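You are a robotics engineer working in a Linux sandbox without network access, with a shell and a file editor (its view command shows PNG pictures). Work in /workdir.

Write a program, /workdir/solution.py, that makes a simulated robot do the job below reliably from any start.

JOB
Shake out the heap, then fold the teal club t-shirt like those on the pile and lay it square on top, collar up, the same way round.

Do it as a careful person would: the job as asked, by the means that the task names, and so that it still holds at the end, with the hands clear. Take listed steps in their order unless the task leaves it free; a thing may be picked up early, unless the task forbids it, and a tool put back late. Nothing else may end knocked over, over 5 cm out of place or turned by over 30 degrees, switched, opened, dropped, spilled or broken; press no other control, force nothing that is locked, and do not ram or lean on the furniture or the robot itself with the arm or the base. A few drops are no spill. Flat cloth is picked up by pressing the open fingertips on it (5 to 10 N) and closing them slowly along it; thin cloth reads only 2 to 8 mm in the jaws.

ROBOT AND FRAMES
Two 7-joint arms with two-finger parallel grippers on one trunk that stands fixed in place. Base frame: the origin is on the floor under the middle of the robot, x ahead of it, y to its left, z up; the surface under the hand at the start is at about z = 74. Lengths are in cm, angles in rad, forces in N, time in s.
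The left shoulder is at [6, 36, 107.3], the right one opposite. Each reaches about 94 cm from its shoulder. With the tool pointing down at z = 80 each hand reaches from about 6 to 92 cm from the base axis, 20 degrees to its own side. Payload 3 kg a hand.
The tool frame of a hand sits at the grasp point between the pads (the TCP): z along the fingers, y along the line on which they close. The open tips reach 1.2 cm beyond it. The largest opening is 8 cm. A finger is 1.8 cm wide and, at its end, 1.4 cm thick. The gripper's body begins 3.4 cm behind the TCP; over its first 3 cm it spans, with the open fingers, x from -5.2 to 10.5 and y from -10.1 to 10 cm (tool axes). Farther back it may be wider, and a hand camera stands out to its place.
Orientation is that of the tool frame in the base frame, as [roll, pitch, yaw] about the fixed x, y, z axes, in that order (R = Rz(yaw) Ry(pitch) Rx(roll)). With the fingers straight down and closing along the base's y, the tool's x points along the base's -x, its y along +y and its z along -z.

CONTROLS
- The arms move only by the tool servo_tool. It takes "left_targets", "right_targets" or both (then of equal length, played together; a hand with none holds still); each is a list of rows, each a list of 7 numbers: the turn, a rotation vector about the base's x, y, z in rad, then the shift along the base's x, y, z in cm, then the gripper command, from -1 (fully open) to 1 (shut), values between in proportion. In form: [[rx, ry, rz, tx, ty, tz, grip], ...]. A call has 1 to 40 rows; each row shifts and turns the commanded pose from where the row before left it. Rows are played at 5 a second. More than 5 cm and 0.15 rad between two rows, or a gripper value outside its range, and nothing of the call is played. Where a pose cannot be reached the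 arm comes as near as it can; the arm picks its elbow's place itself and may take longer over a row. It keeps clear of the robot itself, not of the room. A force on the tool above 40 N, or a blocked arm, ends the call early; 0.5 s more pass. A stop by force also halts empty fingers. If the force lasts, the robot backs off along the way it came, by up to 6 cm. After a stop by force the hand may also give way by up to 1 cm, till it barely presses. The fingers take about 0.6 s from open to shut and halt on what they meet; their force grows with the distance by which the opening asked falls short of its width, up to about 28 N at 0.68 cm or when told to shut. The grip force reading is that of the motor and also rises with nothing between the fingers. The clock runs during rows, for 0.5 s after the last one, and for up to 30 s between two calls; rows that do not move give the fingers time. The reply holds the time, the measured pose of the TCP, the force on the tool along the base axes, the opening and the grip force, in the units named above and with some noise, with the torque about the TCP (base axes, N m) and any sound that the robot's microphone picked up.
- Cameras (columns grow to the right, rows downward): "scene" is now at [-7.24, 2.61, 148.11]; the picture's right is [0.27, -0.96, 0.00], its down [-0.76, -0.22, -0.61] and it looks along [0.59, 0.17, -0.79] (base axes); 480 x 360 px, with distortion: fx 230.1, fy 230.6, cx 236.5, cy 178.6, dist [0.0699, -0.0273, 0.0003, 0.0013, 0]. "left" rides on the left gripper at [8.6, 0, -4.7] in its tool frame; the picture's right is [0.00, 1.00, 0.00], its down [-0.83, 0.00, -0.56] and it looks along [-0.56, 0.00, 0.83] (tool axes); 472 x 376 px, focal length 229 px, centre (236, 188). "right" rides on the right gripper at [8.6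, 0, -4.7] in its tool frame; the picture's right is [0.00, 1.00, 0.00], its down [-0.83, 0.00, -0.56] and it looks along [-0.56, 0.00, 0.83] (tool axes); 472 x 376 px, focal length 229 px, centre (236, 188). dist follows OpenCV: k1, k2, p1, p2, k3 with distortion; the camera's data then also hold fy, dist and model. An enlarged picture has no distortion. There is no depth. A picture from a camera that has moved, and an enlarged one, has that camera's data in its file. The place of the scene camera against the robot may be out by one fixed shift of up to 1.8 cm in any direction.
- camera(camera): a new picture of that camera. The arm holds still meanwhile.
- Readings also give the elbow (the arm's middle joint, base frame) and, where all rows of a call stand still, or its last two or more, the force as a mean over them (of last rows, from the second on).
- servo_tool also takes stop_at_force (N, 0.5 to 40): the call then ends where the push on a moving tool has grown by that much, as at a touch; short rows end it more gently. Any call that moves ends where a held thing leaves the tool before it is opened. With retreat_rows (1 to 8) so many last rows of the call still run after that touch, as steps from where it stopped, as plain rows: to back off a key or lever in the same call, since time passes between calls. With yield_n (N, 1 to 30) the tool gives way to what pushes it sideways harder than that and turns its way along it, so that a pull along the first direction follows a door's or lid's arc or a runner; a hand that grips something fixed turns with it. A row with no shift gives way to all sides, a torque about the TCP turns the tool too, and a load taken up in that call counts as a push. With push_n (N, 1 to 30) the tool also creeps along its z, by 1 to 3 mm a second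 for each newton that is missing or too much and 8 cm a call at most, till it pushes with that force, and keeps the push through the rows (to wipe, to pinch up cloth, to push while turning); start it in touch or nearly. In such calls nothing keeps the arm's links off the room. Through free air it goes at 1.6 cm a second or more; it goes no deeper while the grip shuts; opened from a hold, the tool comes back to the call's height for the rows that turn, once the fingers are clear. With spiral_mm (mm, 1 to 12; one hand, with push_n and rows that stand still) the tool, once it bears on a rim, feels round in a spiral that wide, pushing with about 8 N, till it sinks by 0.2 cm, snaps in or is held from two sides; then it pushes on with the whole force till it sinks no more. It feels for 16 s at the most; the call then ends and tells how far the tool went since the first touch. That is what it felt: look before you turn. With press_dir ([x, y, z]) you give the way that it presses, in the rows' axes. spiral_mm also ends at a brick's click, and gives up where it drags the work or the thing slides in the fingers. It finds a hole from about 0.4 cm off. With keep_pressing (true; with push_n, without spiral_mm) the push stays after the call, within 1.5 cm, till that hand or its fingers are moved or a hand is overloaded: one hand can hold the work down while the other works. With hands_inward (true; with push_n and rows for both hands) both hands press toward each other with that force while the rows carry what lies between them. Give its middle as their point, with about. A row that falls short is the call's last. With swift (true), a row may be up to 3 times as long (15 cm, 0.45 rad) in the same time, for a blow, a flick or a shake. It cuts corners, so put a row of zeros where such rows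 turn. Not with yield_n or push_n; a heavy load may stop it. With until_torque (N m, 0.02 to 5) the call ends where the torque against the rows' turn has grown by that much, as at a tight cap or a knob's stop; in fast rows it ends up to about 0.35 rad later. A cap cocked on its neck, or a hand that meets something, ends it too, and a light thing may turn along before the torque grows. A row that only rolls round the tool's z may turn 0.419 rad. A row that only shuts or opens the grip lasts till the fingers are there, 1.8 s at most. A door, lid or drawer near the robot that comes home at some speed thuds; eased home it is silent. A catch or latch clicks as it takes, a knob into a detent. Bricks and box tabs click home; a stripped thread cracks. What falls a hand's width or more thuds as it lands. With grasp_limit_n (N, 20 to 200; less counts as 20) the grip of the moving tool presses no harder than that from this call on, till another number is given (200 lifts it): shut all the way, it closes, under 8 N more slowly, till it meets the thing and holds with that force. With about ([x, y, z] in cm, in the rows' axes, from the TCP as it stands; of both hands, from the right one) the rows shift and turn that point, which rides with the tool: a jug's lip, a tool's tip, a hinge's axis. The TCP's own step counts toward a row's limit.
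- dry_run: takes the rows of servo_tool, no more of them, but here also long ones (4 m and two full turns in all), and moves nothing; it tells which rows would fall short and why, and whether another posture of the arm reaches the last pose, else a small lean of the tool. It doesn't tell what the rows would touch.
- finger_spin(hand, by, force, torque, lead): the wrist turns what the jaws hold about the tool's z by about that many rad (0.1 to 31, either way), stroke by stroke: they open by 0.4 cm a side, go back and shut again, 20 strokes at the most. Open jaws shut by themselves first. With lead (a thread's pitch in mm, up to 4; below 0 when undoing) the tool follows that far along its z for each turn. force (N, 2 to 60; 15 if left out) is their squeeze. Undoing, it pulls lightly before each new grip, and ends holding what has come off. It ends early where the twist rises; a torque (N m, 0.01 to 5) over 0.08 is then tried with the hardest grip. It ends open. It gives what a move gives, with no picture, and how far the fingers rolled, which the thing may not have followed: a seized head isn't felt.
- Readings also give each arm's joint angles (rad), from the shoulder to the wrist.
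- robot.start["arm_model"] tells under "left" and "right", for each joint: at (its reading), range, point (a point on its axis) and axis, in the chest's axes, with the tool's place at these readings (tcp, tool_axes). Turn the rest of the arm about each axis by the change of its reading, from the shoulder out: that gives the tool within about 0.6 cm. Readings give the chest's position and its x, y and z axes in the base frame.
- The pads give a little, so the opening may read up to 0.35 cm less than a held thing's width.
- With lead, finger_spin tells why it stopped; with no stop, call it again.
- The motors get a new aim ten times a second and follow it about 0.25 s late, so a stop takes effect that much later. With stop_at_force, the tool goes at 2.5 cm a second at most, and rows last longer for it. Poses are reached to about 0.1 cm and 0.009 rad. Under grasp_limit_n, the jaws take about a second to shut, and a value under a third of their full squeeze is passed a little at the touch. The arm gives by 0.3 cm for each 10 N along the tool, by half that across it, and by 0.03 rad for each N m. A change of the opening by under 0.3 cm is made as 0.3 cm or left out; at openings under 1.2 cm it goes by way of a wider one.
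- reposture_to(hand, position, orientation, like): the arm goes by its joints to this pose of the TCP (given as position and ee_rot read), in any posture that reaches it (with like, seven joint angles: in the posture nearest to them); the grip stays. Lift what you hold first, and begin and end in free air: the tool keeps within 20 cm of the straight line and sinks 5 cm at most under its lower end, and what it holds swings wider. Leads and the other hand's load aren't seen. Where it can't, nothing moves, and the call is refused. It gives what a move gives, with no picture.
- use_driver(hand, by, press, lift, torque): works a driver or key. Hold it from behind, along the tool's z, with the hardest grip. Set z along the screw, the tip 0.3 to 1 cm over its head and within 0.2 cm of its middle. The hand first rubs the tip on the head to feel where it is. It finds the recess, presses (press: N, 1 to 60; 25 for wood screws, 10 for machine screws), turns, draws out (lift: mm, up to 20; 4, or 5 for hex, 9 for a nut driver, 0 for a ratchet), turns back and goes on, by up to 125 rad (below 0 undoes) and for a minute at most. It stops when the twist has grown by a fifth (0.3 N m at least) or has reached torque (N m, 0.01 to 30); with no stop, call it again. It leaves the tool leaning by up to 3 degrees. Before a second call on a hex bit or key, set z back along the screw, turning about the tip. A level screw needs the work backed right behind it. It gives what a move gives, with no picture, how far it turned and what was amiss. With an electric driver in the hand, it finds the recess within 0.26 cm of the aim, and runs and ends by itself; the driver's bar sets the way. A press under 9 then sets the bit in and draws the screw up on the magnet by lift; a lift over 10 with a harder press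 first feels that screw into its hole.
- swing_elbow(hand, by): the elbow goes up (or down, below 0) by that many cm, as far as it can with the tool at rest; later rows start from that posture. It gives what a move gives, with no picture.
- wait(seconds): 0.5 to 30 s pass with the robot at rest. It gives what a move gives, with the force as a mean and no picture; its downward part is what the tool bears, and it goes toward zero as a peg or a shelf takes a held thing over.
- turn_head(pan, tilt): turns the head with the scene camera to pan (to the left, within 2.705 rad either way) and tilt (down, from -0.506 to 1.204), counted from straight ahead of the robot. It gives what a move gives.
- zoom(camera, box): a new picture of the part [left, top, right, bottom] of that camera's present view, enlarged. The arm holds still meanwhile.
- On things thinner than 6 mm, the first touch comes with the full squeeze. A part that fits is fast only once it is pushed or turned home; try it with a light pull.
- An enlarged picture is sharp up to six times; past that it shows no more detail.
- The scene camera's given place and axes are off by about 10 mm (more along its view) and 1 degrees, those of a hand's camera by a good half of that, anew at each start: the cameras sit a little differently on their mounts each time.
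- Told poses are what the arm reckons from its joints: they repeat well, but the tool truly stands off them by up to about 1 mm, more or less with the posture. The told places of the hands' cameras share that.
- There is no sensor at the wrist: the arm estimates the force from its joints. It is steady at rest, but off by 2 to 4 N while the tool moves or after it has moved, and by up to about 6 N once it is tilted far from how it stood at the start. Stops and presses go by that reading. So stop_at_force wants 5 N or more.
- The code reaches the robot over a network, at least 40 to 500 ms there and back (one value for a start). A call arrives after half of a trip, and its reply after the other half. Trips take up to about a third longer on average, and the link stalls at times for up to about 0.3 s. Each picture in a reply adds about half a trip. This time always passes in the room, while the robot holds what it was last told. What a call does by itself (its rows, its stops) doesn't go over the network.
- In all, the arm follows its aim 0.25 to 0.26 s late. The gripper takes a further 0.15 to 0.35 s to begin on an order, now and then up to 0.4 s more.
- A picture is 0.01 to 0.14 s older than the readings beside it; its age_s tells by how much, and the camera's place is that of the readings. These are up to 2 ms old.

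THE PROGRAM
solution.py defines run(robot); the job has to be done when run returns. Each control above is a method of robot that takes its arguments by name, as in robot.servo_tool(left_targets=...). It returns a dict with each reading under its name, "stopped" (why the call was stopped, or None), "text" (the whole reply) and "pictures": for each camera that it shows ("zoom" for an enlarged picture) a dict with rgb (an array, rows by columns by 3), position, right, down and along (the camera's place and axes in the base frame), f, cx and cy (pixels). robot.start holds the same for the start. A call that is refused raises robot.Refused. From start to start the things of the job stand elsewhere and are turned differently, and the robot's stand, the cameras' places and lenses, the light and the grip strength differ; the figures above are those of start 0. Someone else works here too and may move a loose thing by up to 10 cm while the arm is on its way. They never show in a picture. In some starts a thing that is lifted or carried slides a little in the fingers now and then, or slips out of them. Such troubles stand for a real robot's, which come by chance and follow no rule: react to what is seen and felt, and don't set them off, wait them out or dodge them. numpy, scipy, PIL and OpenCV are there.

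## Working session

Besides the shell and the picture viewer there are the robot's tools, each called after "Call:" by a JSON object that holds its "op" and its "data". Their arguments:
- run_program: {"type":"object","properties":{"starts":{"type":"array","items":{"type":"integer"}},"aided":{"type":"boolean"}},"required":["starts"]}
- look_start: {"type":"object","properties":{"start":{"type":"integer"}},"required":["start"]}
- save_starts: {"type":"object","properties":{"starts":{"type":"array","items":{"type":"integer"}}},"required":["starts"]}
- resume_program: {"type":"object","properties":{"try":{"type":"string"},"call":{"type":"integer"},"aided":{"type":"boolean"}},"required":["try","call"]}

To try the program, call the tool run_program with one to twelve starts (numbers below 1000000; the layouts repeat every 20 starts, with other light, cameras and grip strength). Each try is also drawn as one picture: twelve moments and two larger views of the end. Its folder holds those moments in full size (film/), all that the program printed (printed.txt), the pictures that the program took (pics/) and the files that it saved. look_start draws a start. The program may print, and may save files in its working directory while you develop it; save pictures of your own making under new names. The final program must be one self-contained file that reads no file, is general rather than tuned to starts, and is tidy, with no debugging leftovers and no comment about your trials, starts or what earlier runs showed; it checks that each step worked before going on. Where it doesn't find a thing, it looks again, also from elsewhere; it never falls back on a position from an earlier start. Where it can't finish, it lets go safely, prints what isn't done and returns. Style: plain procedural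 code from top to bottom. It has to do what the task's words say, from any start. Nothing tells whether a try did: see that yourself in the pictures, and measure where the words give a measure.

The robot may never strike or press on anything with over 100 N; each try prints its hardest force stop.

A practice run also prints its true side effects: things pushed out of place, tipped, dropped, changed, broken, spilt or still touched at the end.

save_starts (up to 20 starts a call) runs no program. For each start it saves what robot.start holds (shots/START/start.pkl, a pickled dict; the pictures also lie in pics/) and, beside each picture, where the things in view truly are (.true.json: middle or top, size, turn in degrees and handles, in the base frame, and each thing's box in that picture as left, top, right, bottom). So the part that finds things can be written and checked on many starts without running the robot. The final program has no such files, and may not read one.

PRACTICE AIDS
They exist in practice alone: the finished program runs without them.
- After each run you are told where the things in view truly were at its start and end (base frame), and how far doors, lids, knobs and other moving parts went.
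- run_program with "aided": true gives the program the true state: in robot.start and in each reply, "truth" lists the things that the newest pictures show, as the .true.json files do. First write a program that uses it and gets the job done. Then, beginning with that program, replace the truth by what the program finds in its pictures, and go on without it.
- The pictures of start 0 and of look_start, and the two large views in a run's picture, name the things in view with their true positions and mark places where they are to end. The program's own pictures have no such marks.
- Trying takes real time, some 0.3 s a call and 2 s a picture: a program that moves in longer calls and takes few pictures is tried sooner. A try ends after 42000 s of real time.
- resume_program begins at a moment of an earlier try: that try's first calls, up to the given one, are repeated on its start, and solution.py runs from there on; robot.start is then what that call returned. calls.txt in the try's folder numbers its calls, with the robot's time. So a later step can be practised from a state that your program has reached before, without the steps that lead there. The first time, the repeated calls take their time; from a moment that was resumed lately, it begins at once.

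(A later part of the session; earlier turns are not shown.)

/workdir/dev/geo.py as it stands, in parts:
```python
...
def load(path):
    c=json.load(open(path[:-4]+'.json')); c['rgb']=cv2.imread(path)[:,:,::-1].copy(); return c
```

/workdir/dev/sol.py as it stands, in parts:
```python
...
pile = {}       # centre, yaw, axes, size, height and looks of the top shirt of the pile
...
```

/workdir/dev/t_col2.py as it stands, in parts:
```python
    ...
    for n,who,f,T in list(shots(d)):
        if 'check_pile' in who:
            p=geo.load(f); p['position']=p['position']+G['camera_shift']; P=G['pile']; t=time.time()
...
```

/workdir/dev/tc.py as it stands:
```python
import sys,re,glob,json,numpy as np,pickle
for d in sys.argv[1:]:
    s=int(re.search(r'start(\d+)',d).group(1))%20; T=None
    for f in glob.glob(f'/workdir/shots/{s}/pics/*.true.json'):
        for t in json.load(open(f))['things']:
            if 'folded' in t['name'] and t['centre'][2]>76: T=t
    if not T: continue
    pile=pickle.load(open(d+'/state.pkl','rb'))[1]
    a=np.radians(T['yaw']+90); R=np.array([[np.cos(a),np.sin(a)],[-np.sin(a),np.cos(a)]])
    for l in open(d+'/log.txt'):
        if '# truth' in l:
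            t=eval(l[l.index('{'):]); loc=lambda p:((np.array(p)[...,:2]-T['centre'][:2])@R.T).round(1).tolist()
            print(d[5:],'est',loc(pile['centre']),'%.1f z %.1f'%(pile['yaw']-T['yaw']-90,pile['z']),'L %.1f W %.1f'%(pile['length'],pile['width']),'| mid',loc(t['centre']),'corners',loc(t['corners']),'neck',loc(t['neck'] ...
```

Call:
{"op": "run_program", "data": {"starts": [21,22,24,28,30,32,34,35,37,33,38,19], "aided": true}}

```text
start 21: the program ran to its end; ended at 279 s after 127 calls; force stops 0; side effects: none; picture: runs/028_start21/film.png
truly, at the start (base frame, cm): teal club t-shirt middle [42.7, 11.7, 78.4], its own corners (two of the hem, then the upper outer ends) [[33.3, 10.8, 74.3], [43.7, 13.6, 74.2], [34.8, -0.9, 75.2], [35.7, 17.6, 74.1]], the middle of its top edge [53.6, 8.7, 74.4], 12% lying open; folded club t-shirt middle [44.1, -32.3, 76.9], turned -89.0 degrees; yellow cloth middle [72.3, -36.6, 76.6], its own corners [[70.1, -36.7, 74.1], [75.8, -46.8, 75.6], [78.6, -28.3, 76.0], [73.9, -22.8, 74.2]], 21% lying open; folded club t-shirt middle [44.9, -32.7, 74.9], turned -90.0 degrees
truly, at the end (base frame, cm): teal club t-shirt middle [43.5, -32.1, 79.3], its own corners (two of the hem, then the upper outer ends) [[56.2, -24.2, 79.7], [57.6, -38.9, 78.3], [51.7, -32.1, 78.5], [52.1, -29.1, 79.6]], the middle of its top edge [60.8, -31.9, 78.1], 29% lying open; folded club t-shirt middle [44.1, -32.3, 76.9], turned -89.0 degrees; folded club t-shirt middle [44.9, -32.7, 74.9], turned -90.0 degrees
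PLACED print [ 0.5 -2. ] -1 far 0.5 near 0.1 left [ 0.1  0.2  0.4  0.4 -0.2] right [ 0.3 -0.   0.8  1.4  1.4] bulge 1.0 wide 1.4 t 258.5
DONE
DONE top 81.8 81.8
calls 127 sim 279.2 real 4558

start 22: the program ran to its end; ended at 257 s after 118 calls; force stops 0; side effects: none; picture: runs/028_start22/film.png
truly, at the start (base frame, cm): teal club t-shirt middle [47.2, 9.4, 78.4], its own corners (two of the hem, then the upper outer ends) [[56.4, 11.0, 74.3], [46.3, 7.4, 74.2], [54.0, 22.5, 75.2], [54.6, 4.1, 74.1]], the middle of its top edge [36.0, 11.5, 74.4], 12% lying open; folded club t-shirt middle [51.0, -31.9, 76.9], turned -84.0 degrees; yellow cloth middle [78.6, -32.1, 76.6], its own corners [[76.4, -32.3, 74.1], [82.9, -42.0, 75.6], [84.2, -23.3, 76.0], [79.1, -18.2, 74.2]], 21% lying open; folded club t-shirt middle [51.9, -32.2, 74.9], turned -85.0 degrees
truly, at the end (base frame, cm): teal club t-shirt middle [50.5, -31.5, 79.2], its own corners (two of the hem, then the upper outer ends) [[64.0, -23.3, 78.9], [67.0, -34.4, 78.2], [59.6, -28.2, 79.5], [58.8, -31.3, 78.4]], the middle of its top edge [67.9, -29.3, 78.1], 28% lying open; folded club t-shirt middle [51.0, -31.9, 76.9], turned -84.0 degrees; folded club t-shirt middle [51.9, -32.2, 74.9], turned -85.0 degrees
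PLACED print [ 0.8 -1. ] 0 far 0.6 near -0.2 left [-0.3  0.5  0.9  0.9  1.3] right [-0.8 -0.6  0.1  0.9  1. ] bulge 0.4 wide 2.3 t 237.9
DONE
DONE top 82.2 82.2
calls 118 sim 256.9 real 4397

start 24: the program ran to its end; ended at 349 s after 177 calls; force stops 0; side effects: none; picture: runs/028_start24/film.png
truly, at the start (base frame, cm): teal club t-shirt middle [45.2, 11.9, 78.4], its own corners (two of the hem, then the upper outer ends) [[35.9, 10.8, 74.3], [46.2, 13.8, 74.2], [37.6, -0.9, 75.2], [38.2, 17.6, 74.1]], the middle of its top edge [56.3, 9.1, 74.4], 12% lying open; folded club t-shirt middle [47.8, -32.8, 76.9], turned -87.0 degrees; folded club t-shirt middle [48.7, -33.1, 74.9], turned -89.0 degrees; yellow cloth middle [76.0, -35.8, 76.6], its own corners [[73.7, -35.9, 74.1], [79.6, -45.9, 75.6], [82.0, -27.3, 76.0], [77.3, -21.9, 74.2]], 21% lying open
truly, at the end (base frame, cm): teal club t-shirt middle [46.8, -32.1, 79.4], its own corners (two of the hem, then the upper outer ends) [[59.9, -23.6, 78.5], [62.7, -38.5, 78.1], [54.6, -31.5, 79.7], [54.4, -31.0, 79.0]], the middle of its top edge [63.7, -31.5, 78.1], 28% lying open; folded club t-shirt middle [47.8, -32.8, 76.9], turned -87.0 degrees; folded club t-shirt middle [48.7, -33.1, 74.9], turned -89.0 degrees
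LOST the sleeve could not be pinched t 112.0
PLACED print [ 0.7 -1.2] 0 far 0.3 near 0.4 left [0.4 0.7 1.  1.4 1.5] right [-0.7 -0.6  0.   0.5  0.3] bulge 0.3 wide 1.8 t 329.5
DONE
DONE top 82.5 82.4
calls 177 sim 348.6 real 5234

start 28: the program ran to its end; ended at 266 s after 118 calls; force stops 0; side effects: none; picture: runs/028_start28/film.png
truly, at the start (base frame, cm): teal club t-shirt middle [50.7, 5.9, 78.4], its own corners (two of the hem, then the upper outer ends) [[60.0, 5.6, 74.3], [49.4, 4.2, 74.2], [60.1, 17.4, 75.2], [56.8, -0.8, 74.1]], the middle of its top edge [40.2, 10.3, 74.4], 12% lying open; folded club t-shirt middle [45.8, -35.2, 76.9], turned -96.0 degrees; folded club t-shirt middle [46.6, -35.7, 74.9], turned -98.0 degrees
truly, at the end (base frame, cm): teal club t-shirt middle [44.8, -34.3, 79.2], its own corners (two of the hem, then the upper outer ends) [[58.9, -33.1, 78.5], [56.2, -42.4, 78.1], [53.3, -36.6, 80.1], [55.2, -37.1, 79.4]], the middle of its top edge [62.5, -34.2, 78.2], 29% lying open; folded club t-shirt middle [45.8, -35.2, 76.9], turned -96.0 degrees; folded club t-shirt middle [46.6, -35.7, 74.9], turned -98.0 degrees
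PLACED print [0.5 1.5] 0 far 0.0 near 0.6 left [-0.1  0.8  1.4  1.6  1.7] right [-0.6 -0.2 -0.   0.1  0.4] bulge 0.3 wide 2.0 t 246.4
DONE
DONE top 82.1 82.1
calls 118 sim 265.4 real 4412

start 30: the program ran to its end; ended at 577 s after 234 calls; force stops 0; side effects: none; picture: runs/028_start30/film.png
truly, at the start (base frame, cm): teal club t-shirt middle [45.0, 5.9, 78.4], its own corners (two of the hem, then the upper outer ends) [[35.7, 6.0, 74.3], [46.3, 7.6, 74.2], [35.9, -5.8, 75.2], [38.7, 12.4, 74.1]], the middle of its top edge [55.6, 1.8, 74.4], 12% lying open; folded club t-shirt middle [42.5, -40.0, 76.9], turned -94.0 degrees; folded club t-shirt middle [43.3, -40.4, 74.9], turned -96.0 degrees; yellow cloth middle [69.6, -45.3, 76.6], its own corners [[67.3, -45.1, 74.1], [71.9, -55.8, 75.6], [76.6, -37.6, 76.0], [72.6, -31.7, 74.2]], 21% lying open
truly, at the end (base frame, cm): teal club t-shirt middle [41.2, -39.7, 79.3], its own corners (two of the hem, then the upper outer ends) [[54.7, -33.8, 79.6], [55.7, -49.0, 78.1], [48.1, -40.8, 79.5], [49.3, -40.3, 79.9]], the middle of its top edge [58.4, -40.8, 78.1], 29% lying open; folded club t-shirt middle [42.5, -40.0, 76.9], turned -94.0 degrees; folded club t-shirt middle [43.3, -40.4, 74.9], turned -96.0 degrees
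LOST the sleeve could not be pinched t 149.7
PLACED print [-0.5 -1.5] 0 far -0.1 near 0.7 left [-0.3  0.2  1.1  1.1  0.5] right [-0.1  0.6  0.7  0.8  0.6] bulge 0.6 wide 1.8 t 551.0
DONE
DONE top 81.9 81.9
calls 234 sim 575.9 real 7671

start 32: the program ran to its end; ended at 741 s after 256 calls; force stops 0; side effects: club tee is still touched; picture: runs/028_start32/film.png
truly, at the start (base frame, cm): teal club t-shirt middle [45.8, 9.4, 78.4], its own corners (two of the hem, then the upper outer ends) [[55.1, 10.7, 74.3], [44.8, 7.5, 74.2], [53.0, 22.4, 75.2], [53.0, 3.9, 74.1]], the middle of its top edge [34.7, 11.9, 74.4], 12% lying open; yellow cloth middle [75.8, -33.1, 76.6], its own corners [[73.6, -33.2, 74.1], [79.7, -43.1, 75.6], [81.6, -24.4, 76.0], [76.7, -19.2, 74.2]], 21% lying open; folded club t-shirt middle [48.0, -33.5, 76.9], turned -85.0 degrees
truly, at the end (base frame, cm): teal club t-shirt middle [48.0, 16.0, 138.8], its own corners (two of the hem, then the upper outer ends) [[53.2, 17.7, 106.8], [53.0, 11.5, 103.6], [49.8, 17.2, 158.0], [49.1, 19.1, 158.4]], the middle of its top edge [47.9, 21.3, 152.7], 7% lying open
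PLACED print [ 1.  -2.2] 0 far 0.6 near -0.2 left [0.3 0.1 0.3 1.  0.6] right [0.1 0.3 0.3 0.3 0.5] bulge 0.6 wide 1.2 t 289.6
LOST the shirt does not lie square on the pile t 289.6
LOST the shirt slipped from a hand t 394.7
PLACED print [ 0.9 -2.3] -2 far 1.2 near 0.0 left [-0.3 -0.4  0.   0.  -0.1] right [-0.2  0.6  1.1  1.3  1.3] bulge 0.3 wide 1.2 t 704.4
LOST the shirt does not lie square on the pile t 704.4
calls 256 sim 740.8 real 9470

start 34: the program ran to its end; ended at 241 s after 117 calls; force stops 0; side effects: none; picture: runs/028_start34/film.png
truly, at the start (base frame, cm): teal club t-shirt middle [45.8, 8.8, 78.4], its own corners (two of the hem, then the upper outer ends) [[55.1, 10.0, 74.3], [44.8, 7.0, 74.2], [53.3, 21.7, 75.2], [52.9, 3.2, 74.1]], the middle of its top edge [34.7, 11.5, 74.4], 12% lying open; folded club t-shirt middle [47.5, -32.5, 76.9], turned -87.0 degrees; folded club t-shirt middle [48.4, -32.9, 74.9], turned -88.0 degrees
truly, at the end (base frame, cm): teal club t-shirt middle [46.9, -32.2, 79.6], its own corners (two of the hem, then the upper outer ends) [[57.8, -26.6, 78.9], [60.6, -40.0, 78.3], [56.3, -31.7, 81.0], [55.4, -30.7, 79.8]], the middle of its top edge [64.6, -31.7, 78.1], 29% lying open; folded club t-shirt middle [47.5, -32.5, 76.9], turned -87.0 degrees; folded club t-shirt middle [48.4, -32.9, 74.9], turned -88.0 degrees
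PLACED print [ 1.3 -1.7] 1 far 0.9 near -0.3 left [-0.   0.4  1.2  1.1  0.6] right [-0.1  0.1 -0.4 -0.5  0. ] bulge 0.5 wide 0.7 t 222.2
DONE
DONE top 82.5 82.5
calls 117 sim 241.2 real 4004

start 35: the program ran to its end; ended at 651 s after 293 calls; force stops 0; side effects: club tee is still touched; picture: runs/028_start35/film.png
truly, at the start (base frame, cm): teal club t-shirt middle [45.0, 9.5, 78.4], its own corners (two of the hem, then the upper outer ends) [[35.7, 9.0, 74.3], [46.2, 11.2, 74.2], [36.6, -2.8, 75.2], [38.4, 15.6, 74.1]], the middle of its top edge [55.9, 6.0, 74.4], 12% lying open; folded club t-shirt middle [45.2, -36.5, 76.9], turned -91.0 degrees
truly, at the end (base frame, cm): teal club t-shirt middle [55.3, 21.0, 83.8], its own corners (two of the hem, then the upper outer ends) [[53.5, 22.8, 89.7], [58.4, 28.8, 111.3], [46.0, 15.9, 77.8], [53.8, 4.6, 77.2]], the middle of its top edge [49.3, 0.5, 74.2], 18% lying open; folded club t-shirt middle [45.2, -36.5, 76.9], turned -91.0 degrees; folded club t-shirt middle [46.1, -36.9, 74.9], turned -93.0 degrees
LOST the shirt does not lie flat t 124.9
PLACED print [ 0.3 -1.5] 1 far 0.9 near -0.1 left [-0.2  0.   0.8  1.   0.2] right [-1.  -0.2  1.   1.8  2. ] bulge 0.5 wide 2.2 t 422.3
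LOST the shirt sticks out from the pile t 422.3
calls 293 sim 651.2 real 8961

start 37: the program ran to its end; ended at 686 s after 301 calls; force stops 0; side effects: club tee is still touched; picture: runs/028_start37/film.png
truly, at the start (base frame, cm): teal club t-shirt middle [44.6, 8.5, 78.4], its own corners (two of the hem, then the upper outer ends) [[53.9, 9.7, 74.3], [43.6, 6.7, 74.2], [52.1, 21.4, 75.2], [51.7, 2.9, 74.1]], the middle of its top edge [33.5, 11.2, 74.4], 12% lying open; folded club t-shirt middle [46.3, -32.8, 76.9], turned -87.0 degrees; folded club t-shirt middle [47.2, -33.2, 74.9], turned -88.0 degrees; yellow cloth middle [73.9, -34.4, 76.6], its own corners [[71.6, -34.6, 74.1], [77.6, -44.5, 75.6], [79.8, -25.9, 76.0], [75.0, -20.6, 74.2]], 21% lying open
truly, at the end (base frame, cm): teal club t-shirt middle [38.9, 14.7, 75.5], its own corners (two of the hem, then the upper outer ends) [[32.0, -26.9, 82.8], [59.4, -5.9, 74.2], [45.9, 44.7, 74.1], [48.9, 13.3, 74.1]], the middle of its top edge [31.5, 40.3, 74.2], 46% lying open; folded club t-shirt middle [46.3, -32.8, 76.9], turned -87.0 degrees; folded club t-shirt middle [47.2, -33.2, 74.9], turned -88.0 degrees; yellow cloth middle [73.9, -34.4, 76.6], its own corners [[71.6, -34.6, 74.1], [77.6, -44.5, 75.6], [79.8, -25.9, 76.0], [75.0, -20.6, 74.2]], 21% lying open
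LOST the shirt slipped from a hand t 176.2
LOST the sleeve could not be pinched t 321.5
LOST the sides are not folded evenly t 595.1
calls 301 sim 686.0 real 8642

start 33: the program ran to its end; ended at 395 s after 172 calls; force stops 0; side effects: none; picture: runs/028_start33/film.png
truly, at the start (base frame, cm): teal club t-shirt middle [45.5, 7.5, 78.4], its own corners (two of the hem, then the upper outer ends) [[36.2, 6.9, 74.3], [46.6, 9.3, 74.2], [37.2, -4.9, 75.2], [38.8, 13.6, 74.1]], the middle of its top edge [56.4, 4.0, 74.4], 12% lying open; folded club t-shirt middle [46.1, -38.5, 76.9], turned -91.0 degrees; folded club t-shirt middle [46.9, -38.9, 74.9], turned -92.0 degrees; yellow cloth middle [73.5, -41.9, 76.6], its own corners [[71.2, -41.9, 74.1], [76.5, -52.3, 75.6], [80.0, -33.8, 76.0], [75.6, -28.2, 74.2]], 21% lying open
truly, at the end (base frame, cm): teal club t-shirt middle [44.8, -38.2, 79.3], its own corners (two of the hem, then the upper outer ends) [[57.0, -33.5, 78.8], [59.9, -45.3, 78.1], [51.6, -32.9, 80.9], [52.2, -38.2, 78.9]], the middle of its top edge [62.4, -38.8, 78.1], 27% lying open; folded club t-shirt middle [46.1, -38.5, 76.9], turned -91.0 degrees; folded club t-shirt middle [46.9, -38.9, 74.9], turned -92.0 degrees
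PLACED print [ 0.8 -0.5] 1 far 0.9 near 0.1 left [-0.6 -0.4  0.1  0.4 -0.1] right [-0.4 -0.4 -0.4 -0.1 -0.1] bulge 0.3 wide 0.2 t 373.3
DONE
DONE top 81.7 81.5
calls 172 sim 394.4 real 6057

start 38: the program ran to its end; ended at 652 s after 294 calls; force stops 0; side effects: club tee is still touched; picture: runs/028_start38/film.png
truly, at the start (base frame, cm): teal club t-shirt middle [47.1, 4.3, 78.4], its own corners (two of the hem, then the upper outer ends) [[56.5, 4.9, 74.3], [46.0, 2.5, 74.2], [55.4, 16.6, 75.2], [53.8, -1.8, 74.1]], the middle of its top edge [36.2, 7.7, 74.4], 12% lying open; yellow cloth middle [73.4, -40.5, 76.6], its own corners [[71.2, -40.5, 74.1], [76.4, -50.9, 75.6], [79.9, -32.4, 76.0], [75.5, -26.8, 74.2]], 21% lying open; folded club t-shirt middle [46.0, -37.0, 76.9], turned -91.0 degrees; folded club t-shirt middle [46.8, -37.5, 74.9], turned -92.0 degrees
truly, at the end (base frame, cm): teal club t-shirt middle [64.6, 9.7, 122.2], its own corners (two of the hem, then the upper outer ends) [[62.9, -6.9, 123.5], [64.2, -31.3, 136.9], [62.1, -4.1, 92.3], [66.4, 40.4, 136.7]], the middle of its top edge [62.4, 29.8, 105.9], 18% lying open
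LOST the sleeve could not be pinched t 122.3
PLACED print [0.5 0.8] 1 far 0.1 near 0.1 left [-0.4  0.9  2.1  2.4  2.1] right [-1.4 -1.1 -0.4  0.1  0.1] bulge 0.5 wide 2.2 t 509.6
LOST the shirt sticks out from the pile t 509.6
calls 294 sim 652.3 real 8843

start 19: the program ran to its end; ended at 344 s after 172 calls; force stops 0; side effects: none; picture: runs/028_start19/film.png
truly, at the start (base frame, cm): teal club t-shirt middle [45.7, 4.6, 78.4], its own corners (two of the hem, then the upper outer ends) [[55.1, 5.2, 74.3], [44.6, 2.8, 74.2], [54.0, 16.9, 75.2], [52.5, -1.5, 74.1]], the middle of its top edge [34.8, 7.9, 74.4], 12% lying open; folded club t-shirt middle [45.0, -36.8, 76.9], turned -90.0 degrees; folded club t-shirt middle [45.8, -37.2, 74.9], turned -92.0 degrees; yellow cloth middle [72.4, -40.1, 76.6], its own corners [[70.2, -40.1, 74.1], [75.5, -50.4, 75.6], [78.9, -31.9, 76.0], [74.4, -26.3, 74.2]], 21% lying open
truly, at the end (base frame, cm): teal club t-shirt middle [44.7, -36.3, 79.2], its own corners (two of the hem, then the upper outer ends) [[58.6, -31.2, 78.9], [60.8, -44.6, 78.1], [52.7, -36.0, 80.0], [54.2, -36.6, 80.3]], the middle of its top edge [61.9, -36.4, 78.1], 28% lying open; folded club t-shirt middle [45.0, -36.8, 76.9], turned -90.0 degrees; folded club t-shirt middle [45.8, -37.2, 74.9], turned -92.0 degrees
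PLACED print [ 0.2 -0.8] 0 far 0.5 near -0.2 left [-1.   0.2  1.   1.   1.5] right [-1.2 -0.5  0.2  0.5  0.5] bulge 0.5 wide 1.8 t 325.1
DONE
DONE top 81.6 81.6
calls 172 sim 343.9 real 5705
```

```bash
cd /workdir; sed -i "s/'check_pile' in who/who.endswith('check_pile\/look_down\/photo')/" dev/hi.py; python3 dev/hi.py 5 runs/028_start*; python3 dev/tc.py runs/028_start*; for d in runs/028_start*; do echo $d; grep -h "# strip len\|# creep\|# collar" $d/log.txt; done
```

```text
028_start19 est [-0.2, 0.0] 0.0 z 76.6 L 35.0 W 27.8 | mid [-0.4, 0.5] corners [[15.0, -14.4], [15.2, 15.2], [-16.2, 13.0], [-16.6, -12.3]] neck [16.9, 0.4] hem [[13.6, 5.6], [15.8, -7.8]] top 81.6
028_start21 est [-0.4, 0.1] 0.6 z 77.0 L 35.7 W 28.3 | mid [-0.7, 0.2] corners [[14.7, -15.1], [16.1, 12.0], [-17.0, 12.9], [-15.8, -14.5]] neck [16.8, 0.1] hem [[12.2, 7.9], [13.4, -6.8]] top 81.8
028_start22 est [-0.5, -0.1] 0.2 z 77.4 L 34.7 W 27.6 | mid [-0.5, 0.5] corners [[14.2, -14.6], [15.5, 14.3], [-16.1, 13.3], [-16.1, -13.1]] neck [17.1, 0.8] hem [[13.8, 7.2], [15.7, -4.2]] top 82.2
028_start24 est [-0.4, 0.1] -0.1 z 78.2 L 35.4 W 28.2 | mid [-1.0, 0.8] corners [[13.9, -13.8], [14.9, 14.7], [-17.1, 12.9], [-15.8, -13.0]] neck [15.9, 0.5] hem [[12.6, 8.6], [14.6, -6.5]] top 82.5
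028_start28 est [-0.5, 0.2] -0.0 z 77.8 L 35.4 W 28.2 | mid [-1.1, 0.8] corners [[14.6, -13.2], [15.3, 16.2], [-16.9, 12.9], [-17.2, -11.9]] neck [16.5, 2.7] hem [[12.8, 3.5], [11.1, -6.1]] top 82.1
028_start30 est [-0.5, -0.1] -0.2 z 76.4 L 35.2 W 28.1 | mid [-1.3, 0.2] corners [[13.2, -14.4], [14.7, 13.1], [-17.2, 12.9], [-17.0, -14.0]] neck [15.9, 0.3] hem [[11.7, 7.0], [13.8, -8.1]] top 81.9
028_start32 est [-0.3, -0.1] 0.3 z 77.8 L 35.1 W 27.9 | mid [-1.0, 0.2] corners [[16.1, -13.6], [16.1, 11.8], [-15.8, 13.6], [-15.7, -13.6]] neck [17.1, -0.3] hem [[9.1, 6.5], [13.2, -5.7]] top 82.6
028_start32 est [-0.3, -0.1] 0.3 z 77.8 L 35.1 W 27.9 | mid [-0.6, -0.0] corners [[15.8, -14.0], [16.4, 11.2], [-16.2, 13.6], [-15.7, -13.1]] neck [17.6, -1.1] hem [[12.0, 6.3], [14.2, -7.5]] top 82.3
028_start33 est [-0.6, -0.0] 1.0 z 78.0 L 34.8 W 27.5 | mid [-1.3, 0.3] corners [[15.1, -12.5], [16.1, 13.2], [-17.2, 12.3], [-16.2, -12.9]] neck [16.3, -0.0] hem [[10.8, 5.2], [13.9, -6.6]] top 81.7
028_start34 est [-0.6, 0.1] 0.2 z 78.0 L 34.5 W 27.4 | mid [-0.6, 0.3] corners [[15.9, -13.5], [16.4, 12.7], [-16.2, 13.2], [-14.8, -13.7]] neck [17.1, -0.1] hem [[10.6, 5.4], [12.7, -8.2]] top 82.5
028_start38 est [-0.4, -0.3] 1.0 z 77.0 L 35.0 W 27.5 | mid [-0.5, 0.7] corners [[15.5, -13.1], [14.1, 16.8], [-17.0, 12.2], [-15.5, -13.1]] neck [16.6, 1.6] hem [[14.5, 8.8], [15.0, -9.3]] top 81.7
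runs/028_start19
  # creep 0.5067579717757322
  # strip len 67.6 near [7.2 6.4 5.9 5.6 5.4 5.1 5.3] excess [-2.5 -2.2 -2.5 -2.5 -2.6 -2.4 -2.5] off 0.8
  # collar [0.625 0.25  7.5  ] 0.056
runs/028_start21
  # creep 0.6073298375984697
  # strip len 69.2 near [6.9 5.8 5.2 4.8 4.6 5.1 5.6] excess [-1.1 -0.7 -0.3 -0.4 -0.4 -1.  -1.4] off 1.6
  # collar [1.25  0.375 7.5  ] 0.041
runs/028_start22
  # creep 0.0
  # strip len 68.2 near [7.7 6.9 6.5 6.  5.6 4.9 4.4] excess [-2.  -1.9 -1.8 -1.6 -1.8 -1.5 -1.3] off 1.2
  # collar [-1.    -1.375  7.5  ] 0.042
runs/028_start24
  # creep 0.8275790484279066
  # strip len 71.0 near [7.4 6.7 6.4 5.9 5.5 5.1 4.8] excess [-0.9 -0.8 -1.1 -0.9 -1.2 -1.  -1.2] off 1.8
  # collar [-0.75 -0.75  8.  ] 0.04
runs/028_start28
  # creep 0.0
  # strip len 70.8 near [6.9 6.1 5.7 5.5 5.3 5.  4.7] excess [-1.2 -1.4 -1.3 -1.7 -1.8 -1.6 -1.5] off -1.3
  # collar [-1.     0.125  8.   ] 0.048
runs/028_start30
  # creep 0.600398093022751
  # strip len 67.9 near [6.7 5.9 5.6 5.1 4.9 4.7 5. ] excess [-1.4 -1.3 -1.4 -1.5 -1.5 -1.5 -1.7] off 1.1
  # collar [-0.25 -0.5   8.  ] 0.041
runs/028_start32
  # creep 1.167793032821539
  # strip len 70.3 near [6.9 5.9 5.4 5.  4.9 4.8 4.8] excess [-0.9 -0.5 -0.7 -0.9 -1.4 -1.8 -1.5] off 2.0
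  # creep 0.10474554970259464
  # strip len 70.3 near [6.9 6.  5.8 5.4 4.9 4.6 4.6] excess [-0.7 -0.6 -0.9 -0.9 -0.9 -0.9 -1.1] off 1.9
runs/028_start33
  # creep 0.0
  # strip len 69.2 near [7.2 6.5 6.  5.7 5.4 5.3 5.1] excess [-1.6 -1.4 -1.7 -1.9 -1.9 -2.  -1.7] off 0.5
  # collar [ 0.5  -0.25  8.  ] 0.04
runs/028_start34
  # creep 1.3240876090316647
  # strip len 68.8 near [7.2 5.9 5.3 4.9 4.6 4.5 4.5] excess [-1.4 -0.9 -0.6 -0.9 -1.1 -1.4 -1.5] off 2.2
  # collar [ 1.125 -1.125  8.5  ] 0.029
runs/028_start35
  # creep 0.0
  # strip len 67.5 near [7.8 6.5 6.  5.6 5.1 4.6 4.5] excess [-2.8 -2.1 -2.1 -2.1 -2.3 -2.2 -2. ] off 1.5
runs/028_start37
  # creep 0.3768463797703079
  # creep 3.0
  # strip len 68.4 near [5.2 3.3 2.9 2.8 3.1 3.6 4.3] excess [ 1.3  3.1  3.2  3.   2.3  1.1 -0.2] off 6.3
runs/028_start38
  # creep 0.0
  # strip len 68.0 near [7.4 7.  6.7 6.1 5.5 5.2 3.8] excess [-2.5 -2.8 -2.7 -2.4 -2.3 -2.5 -1.1] off -0.3
```

View /workdir/m0.png

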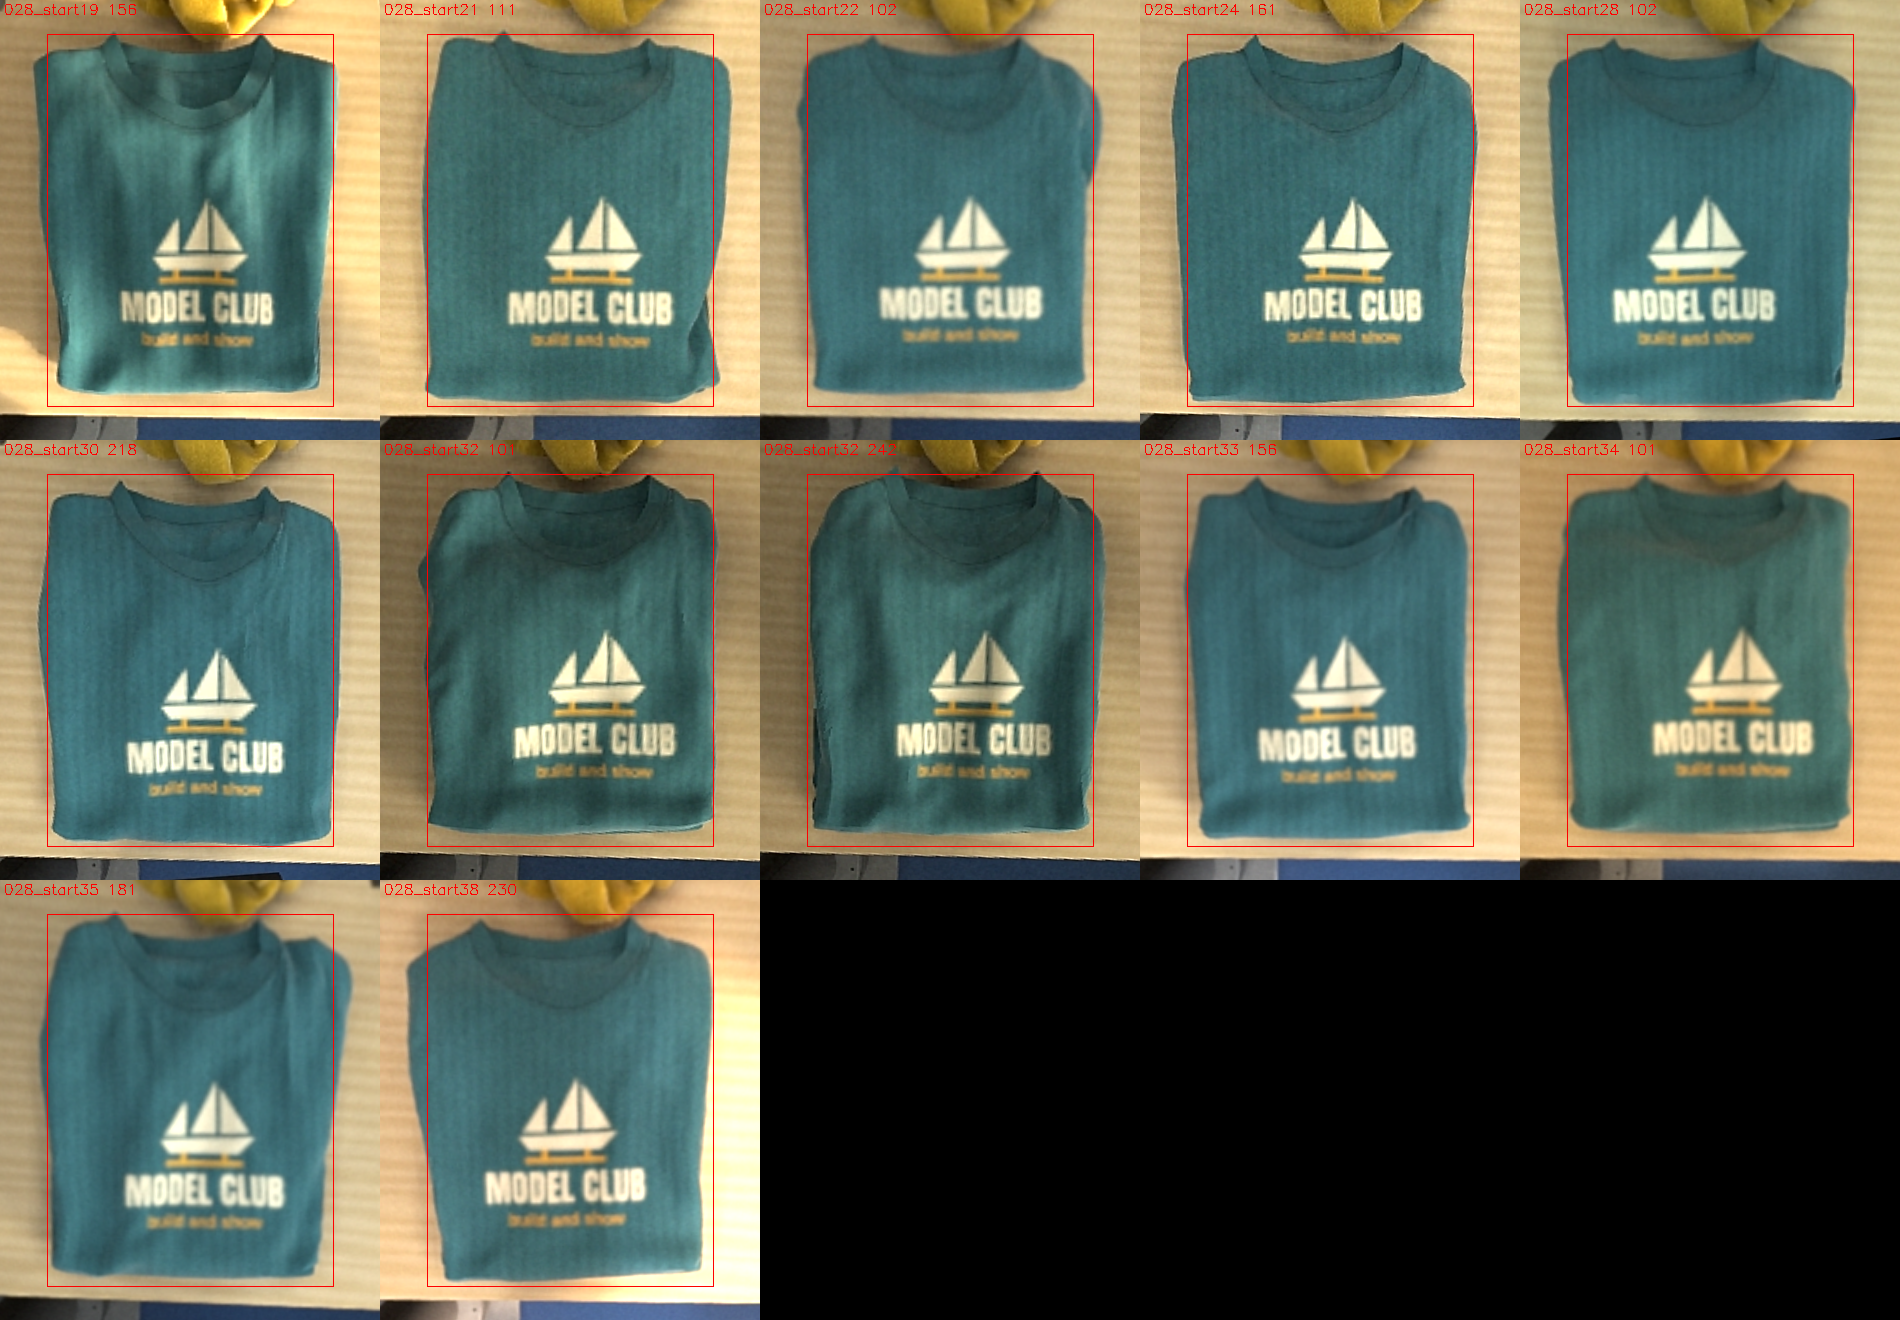

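```bash
cd /workdir; cat > dev/cor.py <<'E'
import re,glob,numpy as np,pickle
R=[]
for d in sorted(glob.glob('runs/02[68]_start*')+glob.glob('runs/03?_start*')):
    try: pile=pickle.load(open(d+'/state.pkl','rb'))[1]
    except: continue
    for l in open(d+'/log.txt'):
        if '# strip len' in l:
            ln=float(l.split()[3]); ex=np.array(re.search(r'excess \[(.*?)\]',l).group(1).split(),float); off=float(l.split()[-1])
        if '# pinch pinch_layers' in l: w=eval(re.search(r'\{.*\}',l).group(0))
        if '# PLACED' in l:
            v=[float(x) for x in re.findall(r'-?\d+\.?\d*',l)]
            row=[pile['z'],ln,(ex[:4].mean()+pile['width'])*69.5/ln,off,w['l'][1],w['r'][1],v[0],v[1],v[2],v[3],v[4],max(v[7:10]),max(v[12:15]),v[16]]
            R.append(row); print(d[5:].ljust(12),' '.join('%6.2f'%x for x in row))
R=np.array(R); names='z len width off wl wr px py yaw far near left right wide'.split()
print(' '*12,' '.join(n.rjust(6) for n in names)); print('mean'.ljust(12),' '.join('%6.2f'%x for x in R.mean(0))); print('sd'.ljust(12),' '.join('%6.2f'%x for x in R.std(0)))
for n,r in zip(names,np.corrcoef(R.T)): print(n.ljust(12),' '.join('%6.2f'%x for x in r))
E
python3 dev/cor.py; grep -h -B12 "LOST the sleeve" runs/028_start*/log.txt | grep "#"; grep -h -B30 "LOST the shirt slipped" runs/028_start*/log.txt | grep -v TRUE | cut -c1-170
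```

```text
026_start17   78.00  70.70  27.81   0.40   0.74   0.67  -0.30  -0.20  -1.00  -0.70   0.80   1.30   0.40   1.70
026_start20   77.40  69.00  25.74  -0.30   0.62   0.62   0.70   0.00   1.00   1.60  -0.10   1.00   0.70   1.30
026_start23   77.60  67.50  26.69   0.40   0.73   0.59   1.00  -1.00  -1.00   1.00  -0.10   0.00   0.30   0.20
026_start25   76.60  67.80  27.14   1.80   0.71   0.75  -0.10  -2.20  -2.00   0.80   0.50  -0.10   1.30   1.20
026_start25   76.60  67.90  25.98   1.00   0.82   0.78  -0.30  -1.20   0.00   0.40   0.60   0.40   0.20   0.40
026_start26   78.40  69.70  26.39   0.40   0.71   0.69   0.20   0.30   2.00  -0.50   0.70   0.70  -0.80  -0.20
026_start27   77.00  67.90  25.06   0.50   0.85   0.64   0.00   0.00   3.00   0.00   0.60   0.60  -0.20   0.30
026_start31   76.20  68.80  26.41   0.20   0.70   0.70  -2.00  -0.00   1.00  -1.10   1.40   3.00   0.60   3.50
026_start31   76.20  68.30  25.62   0.20   0.67   0.74  -1.70  -0.30   0.00  -1.20   1.20   0.90   1.00   1.70
026_start33   78.00  69.00  26.06   1.10   0.74   0.70   0.80  -0.20   2.00   0.00  -0.20   0.90  -0.60   0.30
026_start36   77.40  69.50  25.57   1.20   0.69   0.76   0.50  -1.30  -1.00   1.00   0.00   0.50   0.80   1.30
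026_start38   77.40  68.10  25.92   0.20   0.78   0.62   0.40   1.00   4.00   0.40   0.40   1.90  -0.60   1.00
026_start39   77.80  69.30  25.62   0.60   0.78   0.75   0.80  -0.50   1.00   0.80  -0.20   0.30   0.50   0.80
026_start9    76.80  67.90  26.43  -0.30   0.78   0.75  -0.50  -0.30   2.00   0.30   0.30   0.10   1.10   1.10
028_start19   76.60  67.60  26.04   0.80   0.73   0.73   0.20  -0.80   0.00   0.50  -0.20   1.50   0.50   1.80
028_start21   77.00  69.20  27.81   1.60   0.80   0.73   0.50  -2.00  -1.00   0.50   0.10   0.40   1.40   1.40
028_start22   77.40  68.20  26.30   1.20   0.77   0.72   0.80  -1.00   0.00   0.60  -0.20   1.30   1.00   2.30
028_start24   78.20  71.00  26.71   1.80   0.76   0.70   0.70  -1.20   0.00   0.30   0.40   1.50   0.50   1.80
028_start28   77.80  70.80  26.28  -1.30   0.77   0.69   0.50   1.50   0.00   0.00   0.60   1.70   0.40   2.00
028_start30   76.40  67.90  27.28   1.10   0.77   0.77  -0.50  -1.50   0.00  -0.10   0.70   1.10   0.80   1.80
028_start32   77.80  70.30  26.89   2.00   0.66   0.70   1.00  -2.20   0.00   0.60  -0.20   1.00   0.50   1.20
028_start32   77.80  70.30  26.87   1.90   0.67   0.74   0.90  -2.30  -2.00   1.20   0.00   0.00   1.30   1.20
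028_start33   78.00  69.20  25.96   0.50   0.57   0.55   0.80  -0.50   1.00   0.90   0.10   0.40  -0.10   0.20
028_start34   78.00  68.80  26.71   2.20   0.77   0.71   1.30  -1.70   1.00   0.90  -0.30   1.20   0.00   0.70
028_start35   76.40  67.50  26.23   1.50   0.73   0.73   0.30  -1.50   1.00   0.90  -0.10   1.00   2.00   2.20
028_start38   77.00  68.00  25.45  -0.30   0.70   0.78   0.50   0.80   1.00   0.10   0.10   2.40   0.10   2.20
                  z    len  width    off     wl     wr     px     py    yaw    far   near   left  right   wide
mean          77.30  68.85  26.35   0.78   0.73   0.70   0.25  -0.70   0.46   0.35   0.27   0.96   0.50   1.28
sd             0.65   1.07   0.68   0.83   0.06   0.06   0.77   0.99   1.39   0.67   0.45   0.74   0.65   0.82
z              1.00   0.69   0.12   0.09  -0.14  -0.42   0.70   0.10   0.06   0.24  -0.38  -0.14  -0.51  -0.49
len            0.69   1.00   0.30   0.06  -0.22  -0.11   0.25   0.03  -0.24  -0.08   0.05   0.08  -0.12   0.03
width          0.12   0.30   1.00   0.41   0.07   0.08   0.02  -0.50  -0.54  -0.05   0.07  -0.13   0.33   0.14
off            0.09   0.06   0.41   1.00   0.04   0.26   0.32  -0.89  -0.37   0.34  -0.37  -0.31   0.28  -0.11
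wl            -0.14  -0.22   0.07   0.04   1.00   0.31  -0.05   0.06   0.23  -0.18   0.09  -0.00  -0.07  -0.05
wr            -0.42  -0.11   0.08   0.26   0.31   1.00  -0.26  -0.31  -0.32  -0.15   0.06   0.01   0.44   0.35
px             0.70   0.25   0.02   0.32  -0.05  -0.26   1.00  -0.21  -0.05   0.76  -0.87  -0.29  -0.18  -0.44
py             0.10   0.03  -0.50  -0.89   0.06  -0.31  -0.21   1.00   0.62  -0.43   0.34   0.51  -0.55   0.06
yaw            0.06  -0.24  -0.54  -0.37   0.23  -0.32  -0.05   0.62   1.00  -0.20   0.06   0.32  -0.59  -0.22
far            0.24  -0.08  -0.05   0.34  -0.18  -0.15   0.76  -0.43  -0.20   1.00  -0.81  -0.47   0.24  -0.30
near          -0.38   0.05   0.07  -0.37   0.09   0.06  -0.87   0.34   0.06  -0.81   1.00   0.31  -0.06   0.29
left          -0.14   0.08  -0.13  -0.31  -0.00   0.01  -0.29   0.51   0.32  -0.47   0.31   1.00  -0.23   0.68
right         -0.51  -0.12   0.33   0.28  -0.07   0.44  -0.18  -0.55  -0.59   0.24  -0.06  -0.23   1.00   0.53
wide          -0.49   0.03   0.14  -0.11  -0.05   0.35  -0.44   0.06  -0.22  -0.30   0.29   0.68   0.53   1.00
  # LOST the sleeve could not be pinched t 112.0
  # LOST the sleeve could not be pinched t 149.7
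  # LOST the sleeve could not be pinched t 321.5
  # LOST the sleeve could not be pinched t 122.3
     l [ 56.   32.9 129.1] w 0.21 F [-0.4, -0.1, 0.6] elb [  1.  36. 140.] q [ 0.02 -0.41  0.04  2.06  0.02  1.09 -1.53]
     r [64.7 -3.2 76.4] w 6.0 F [1.4, 0.7, -0.7] elb [ 32. -24. 123.] q [ 0.37  0.83  0.15  1.67 -0.18  0.66 -1.66]
[133] servo_tool take_lowest/take_tip/pinch rows 8 real 83 t 378.1 
     l [ 56.   32.9 129.1] w 0.21 F [-0.3, -0.1, 0.5] elb [  1.  36. 140.] q [ 0.02 -0.41  0.04  2.06  0.02  1.09 -1.53]
     r [64.8 -3.2 75.5] w 0.51 F [1.0, -1.1, 7.8] elb [ 33. -24. 122.] q [ 0.38  0.85  0.15  1.66 -0.19  0.65 -1.65]
  # pinch take_tip {'r': ([64.8, -3.2, 75.5], 0.51)} [(76.45, -0.7)] 8.8 
[134] servo_tool take_side/stretch rows 9 real 43 t 381.6 
     l [ 64.   47.7 138. ] w 0.21 F [-0.8, 0.2, 0.8] elb [  7.  36. 140.] q [-0.09 -0.22 -0.02  1.78 -0.43  0.94 -1.55]
     r [ 63.9 -23.2 137.6] w 0.5 F [0.8, -0.2, -1.0] elb [  9. -35. 140.] q [ 0.2  -0.15  0.1   1.67 -0.35  1.1  -1.2 ]
[135] servo_tool take_side/stretch rows 19 real 45 t 387.1 stopped in row 12 (right hand): the force on the tool changed by as much as was asked; the commanded pose now l
     l [ 64.   47.5 138. ] w 0.21 F [-2.0, -2.0, 1.9] elb [  7.  36. 140.] q [-0.09 -0.22 -0.02  1.78 -0.43  0.94 -1.55]
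     r [ 63.9 -33.2 137.8] w 0.5 F [0.6, 3.3, 0.3] elb [  7. -36. 140.] q [ 0.14 -0.22 -0.03  1.75 -0.27  1.03 -1.39]
  # stretch 77.0 -> 80.8 [-1.2 -2.2  1.1] [0.6, 3.3, 0.3]
[136] servo_tool stretch/carry rows 1 real 10 t 388.2 
     l [ 64.   47.6 138. ] w 0.21 F [-1.5, -0.7, 1.6] elb [  7.  36. 140.] q [-0.09 -0.22 -0.02  1.78 -0.43  0.94 -1.55]
     r [ 63.9 -30.7 138. ] w 0.5 F [0.8, 1.5, 1.4] elb [  8. -36. 140.] q [ 0.15 -0.21  0.01  1.73 -0.3   1.05 -1.34]
[137] servo_tool take_side/stretch/shake rows 8 real 28 t 391.1 
     l [ 63.9  47.7 138.2] w 0.21 F [-1.5, 0.0, 2.9] elb [  7.  36. 140.] q [-0.07 -0.22 -0.04  1.78 -0.43  0.94 -1.55]
     r [ 63.9 -30.6 138.1] w 0.5 F [1.5, 1.1, -0.9] elb [  8. -36. 140.] q [ 0.16 -0.21  0.    1.72 -0.3   1.06 -1.34]
  #    holds [45, 4, 56, 80, 72] [54, 77, 66, 2, 34]
[138] servo_tool take_side/carry rows 13 real 41 t 394.7 stopped in row 13 (left hand): the held thing left the tool; the commanded pose is now the measured one
     l [32.1 47.7 84.9] w 0.06 F [-0.1, 1.4, 0.5] elb [ 11.  37. 139.] q [-0.14 -0.08 -0.08  2.86 -0.73  0.82 -1.15]
     r [ 32.1 -30.6  85. ] w 0.5 F [2.8, 0.6, -0.2] elb [ 10. -35. 140.] q [ 0.22 -0.12  0.02  2.87 -0.1   0.81 -1.24]
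  # LOST the shirt slipped from a hand t 394.7
--
[68] reposture_to turn_print_up/lay_flat/withdraw/reposture rows 0 real 4 t 159.8 
     l [ 50.  18. 120.] w 7.96 F [2.2, -0.6, 2.2] elb [ 14.  33. 139.] q [0.19 0.01 0.13 1.68 0.14 1.86 0.33]
     r [ 48. -30. 118.] w 7.97 F [1.5, 0.2, 0.4] elb [  8. -33. 140.] q [-0.37 -0.22  0.44  1.96  0.11  1.72  0.04]
[69] reposture_to turn_print_up/lay_flat/withdraw/reposture rows 0 real 3 t 161.5 
     l [ 50.   18.1 120. ] w 7.96 F [2.9, 0.7, 2.5] elb [ 14.  33. 139.] q [0.19 0.01 0.13 1.68 0.14 1.86 0.33]
     r [ 48. -30. 118.] w 7.97 F [1.9, -0.3, -0.8] elb [  8. -36. 140.] q [ 0.12 -0.2  -0.    1.97  0.04  1.72  0.12]
[70] camera fold_shirt/turn_print_up/overview/photo rows 0 real 1 t None 
  # flat 0.42 0.11 [39.4 53.3  7.3] [41.3 56.6  4.3] print 98.6875
  # creep 0.3768463797703079
[71] servo_tool pinch_layers/pinch rows 11 real 10 t 165.0 
     l [54.  48.7 75.9] w 4.97 F [0.2, 0.1, 0.5] elb [ 28.  41. 131.] q [-0.18  0.5  -0.06  2.37  0.1   0.28  1.37]
     r [59.4 -9.4 75.9] w 4.97 F [0.1, 1.1, 1.7] elb [ 30. -26. 126.] q [ 0.36  0.7   0.12  1.92 -0.39  0.65 -0.85]
[72] servo_tool take_line/pinch_layers/pinch rows 4 real 22 t 166.5 
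     l [54.  48.6 75.5] w 4.97 F [-1.9, -1.1, 6.2] elb [ 28.  41. 131.] q [-0.18  0.51 -0.06  2.36  0.1   0.28  1.37]
     r [59.4 -9.4 75.6] w 4.97 F [-0.3, 1.6, 4.8] elb [ 31. -26. 126.] q [ 0.36  0.7   0.12  1.92 -0.4   0.64 -0.85]
[73] servo_tool take_line/pinch_layers/pinch rows 8 real 130 t 174.7 
     l [54.  48.6 75.5] w 0.76 F [-0.8, -0.5, 6.8] elb [ 28.  41. 131.] q [-0.18  0.51 -0.06  2.36  0.1   0.27  1.36]
     r [59.5 -9.5 75.6] w 0.7 F [0.9, 2.2, 7.0] elb [ 31. -26. 126.] q [ 0.36  0.7   0.12  1.92 -0.4   0.63 -0.85]
  # pinch pinch_layers {'l': ([54.0, 48.6, 75.5], 0.76), 'r': ([59.5, -9.5, 75.6], 0.7)} [(75.53, 6.2), (75.63, 4.8)] 8.2 
[74] servo_tool fold_sides/take_line rows 10 real 33 t 176.2 stopped in row 5 (left hand): the held thing left the tool; the commanded pose is now the measured one
     l [57.  47.7 98. ] w 0.0 F [-0.3, 0.4, 0.8] elb [ 15.  38. 138.] q [-0.11  0.04 -0.12  2.27  0.    0.83  1.37]
     r [ 58.3 -11.7  97.8] w 0.34 F [1.3, 1.0, -0.5] elb [ 20. -30. 136.] q [ 0.28  0.24  0.21  2.   -0.24  1.02 -0.98]
  # SHORT {'l': ([57.0, 48.0, 98.0], [58.0, 47.0, 134.0]), 'r': ([58.0, -12.0, 98.0], [58.0, -12.0, 134.0])} stopped in row 5 (left hand): the held thing left the tool; t
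  # LOST the shirt slipped from a hand t 176.2
```

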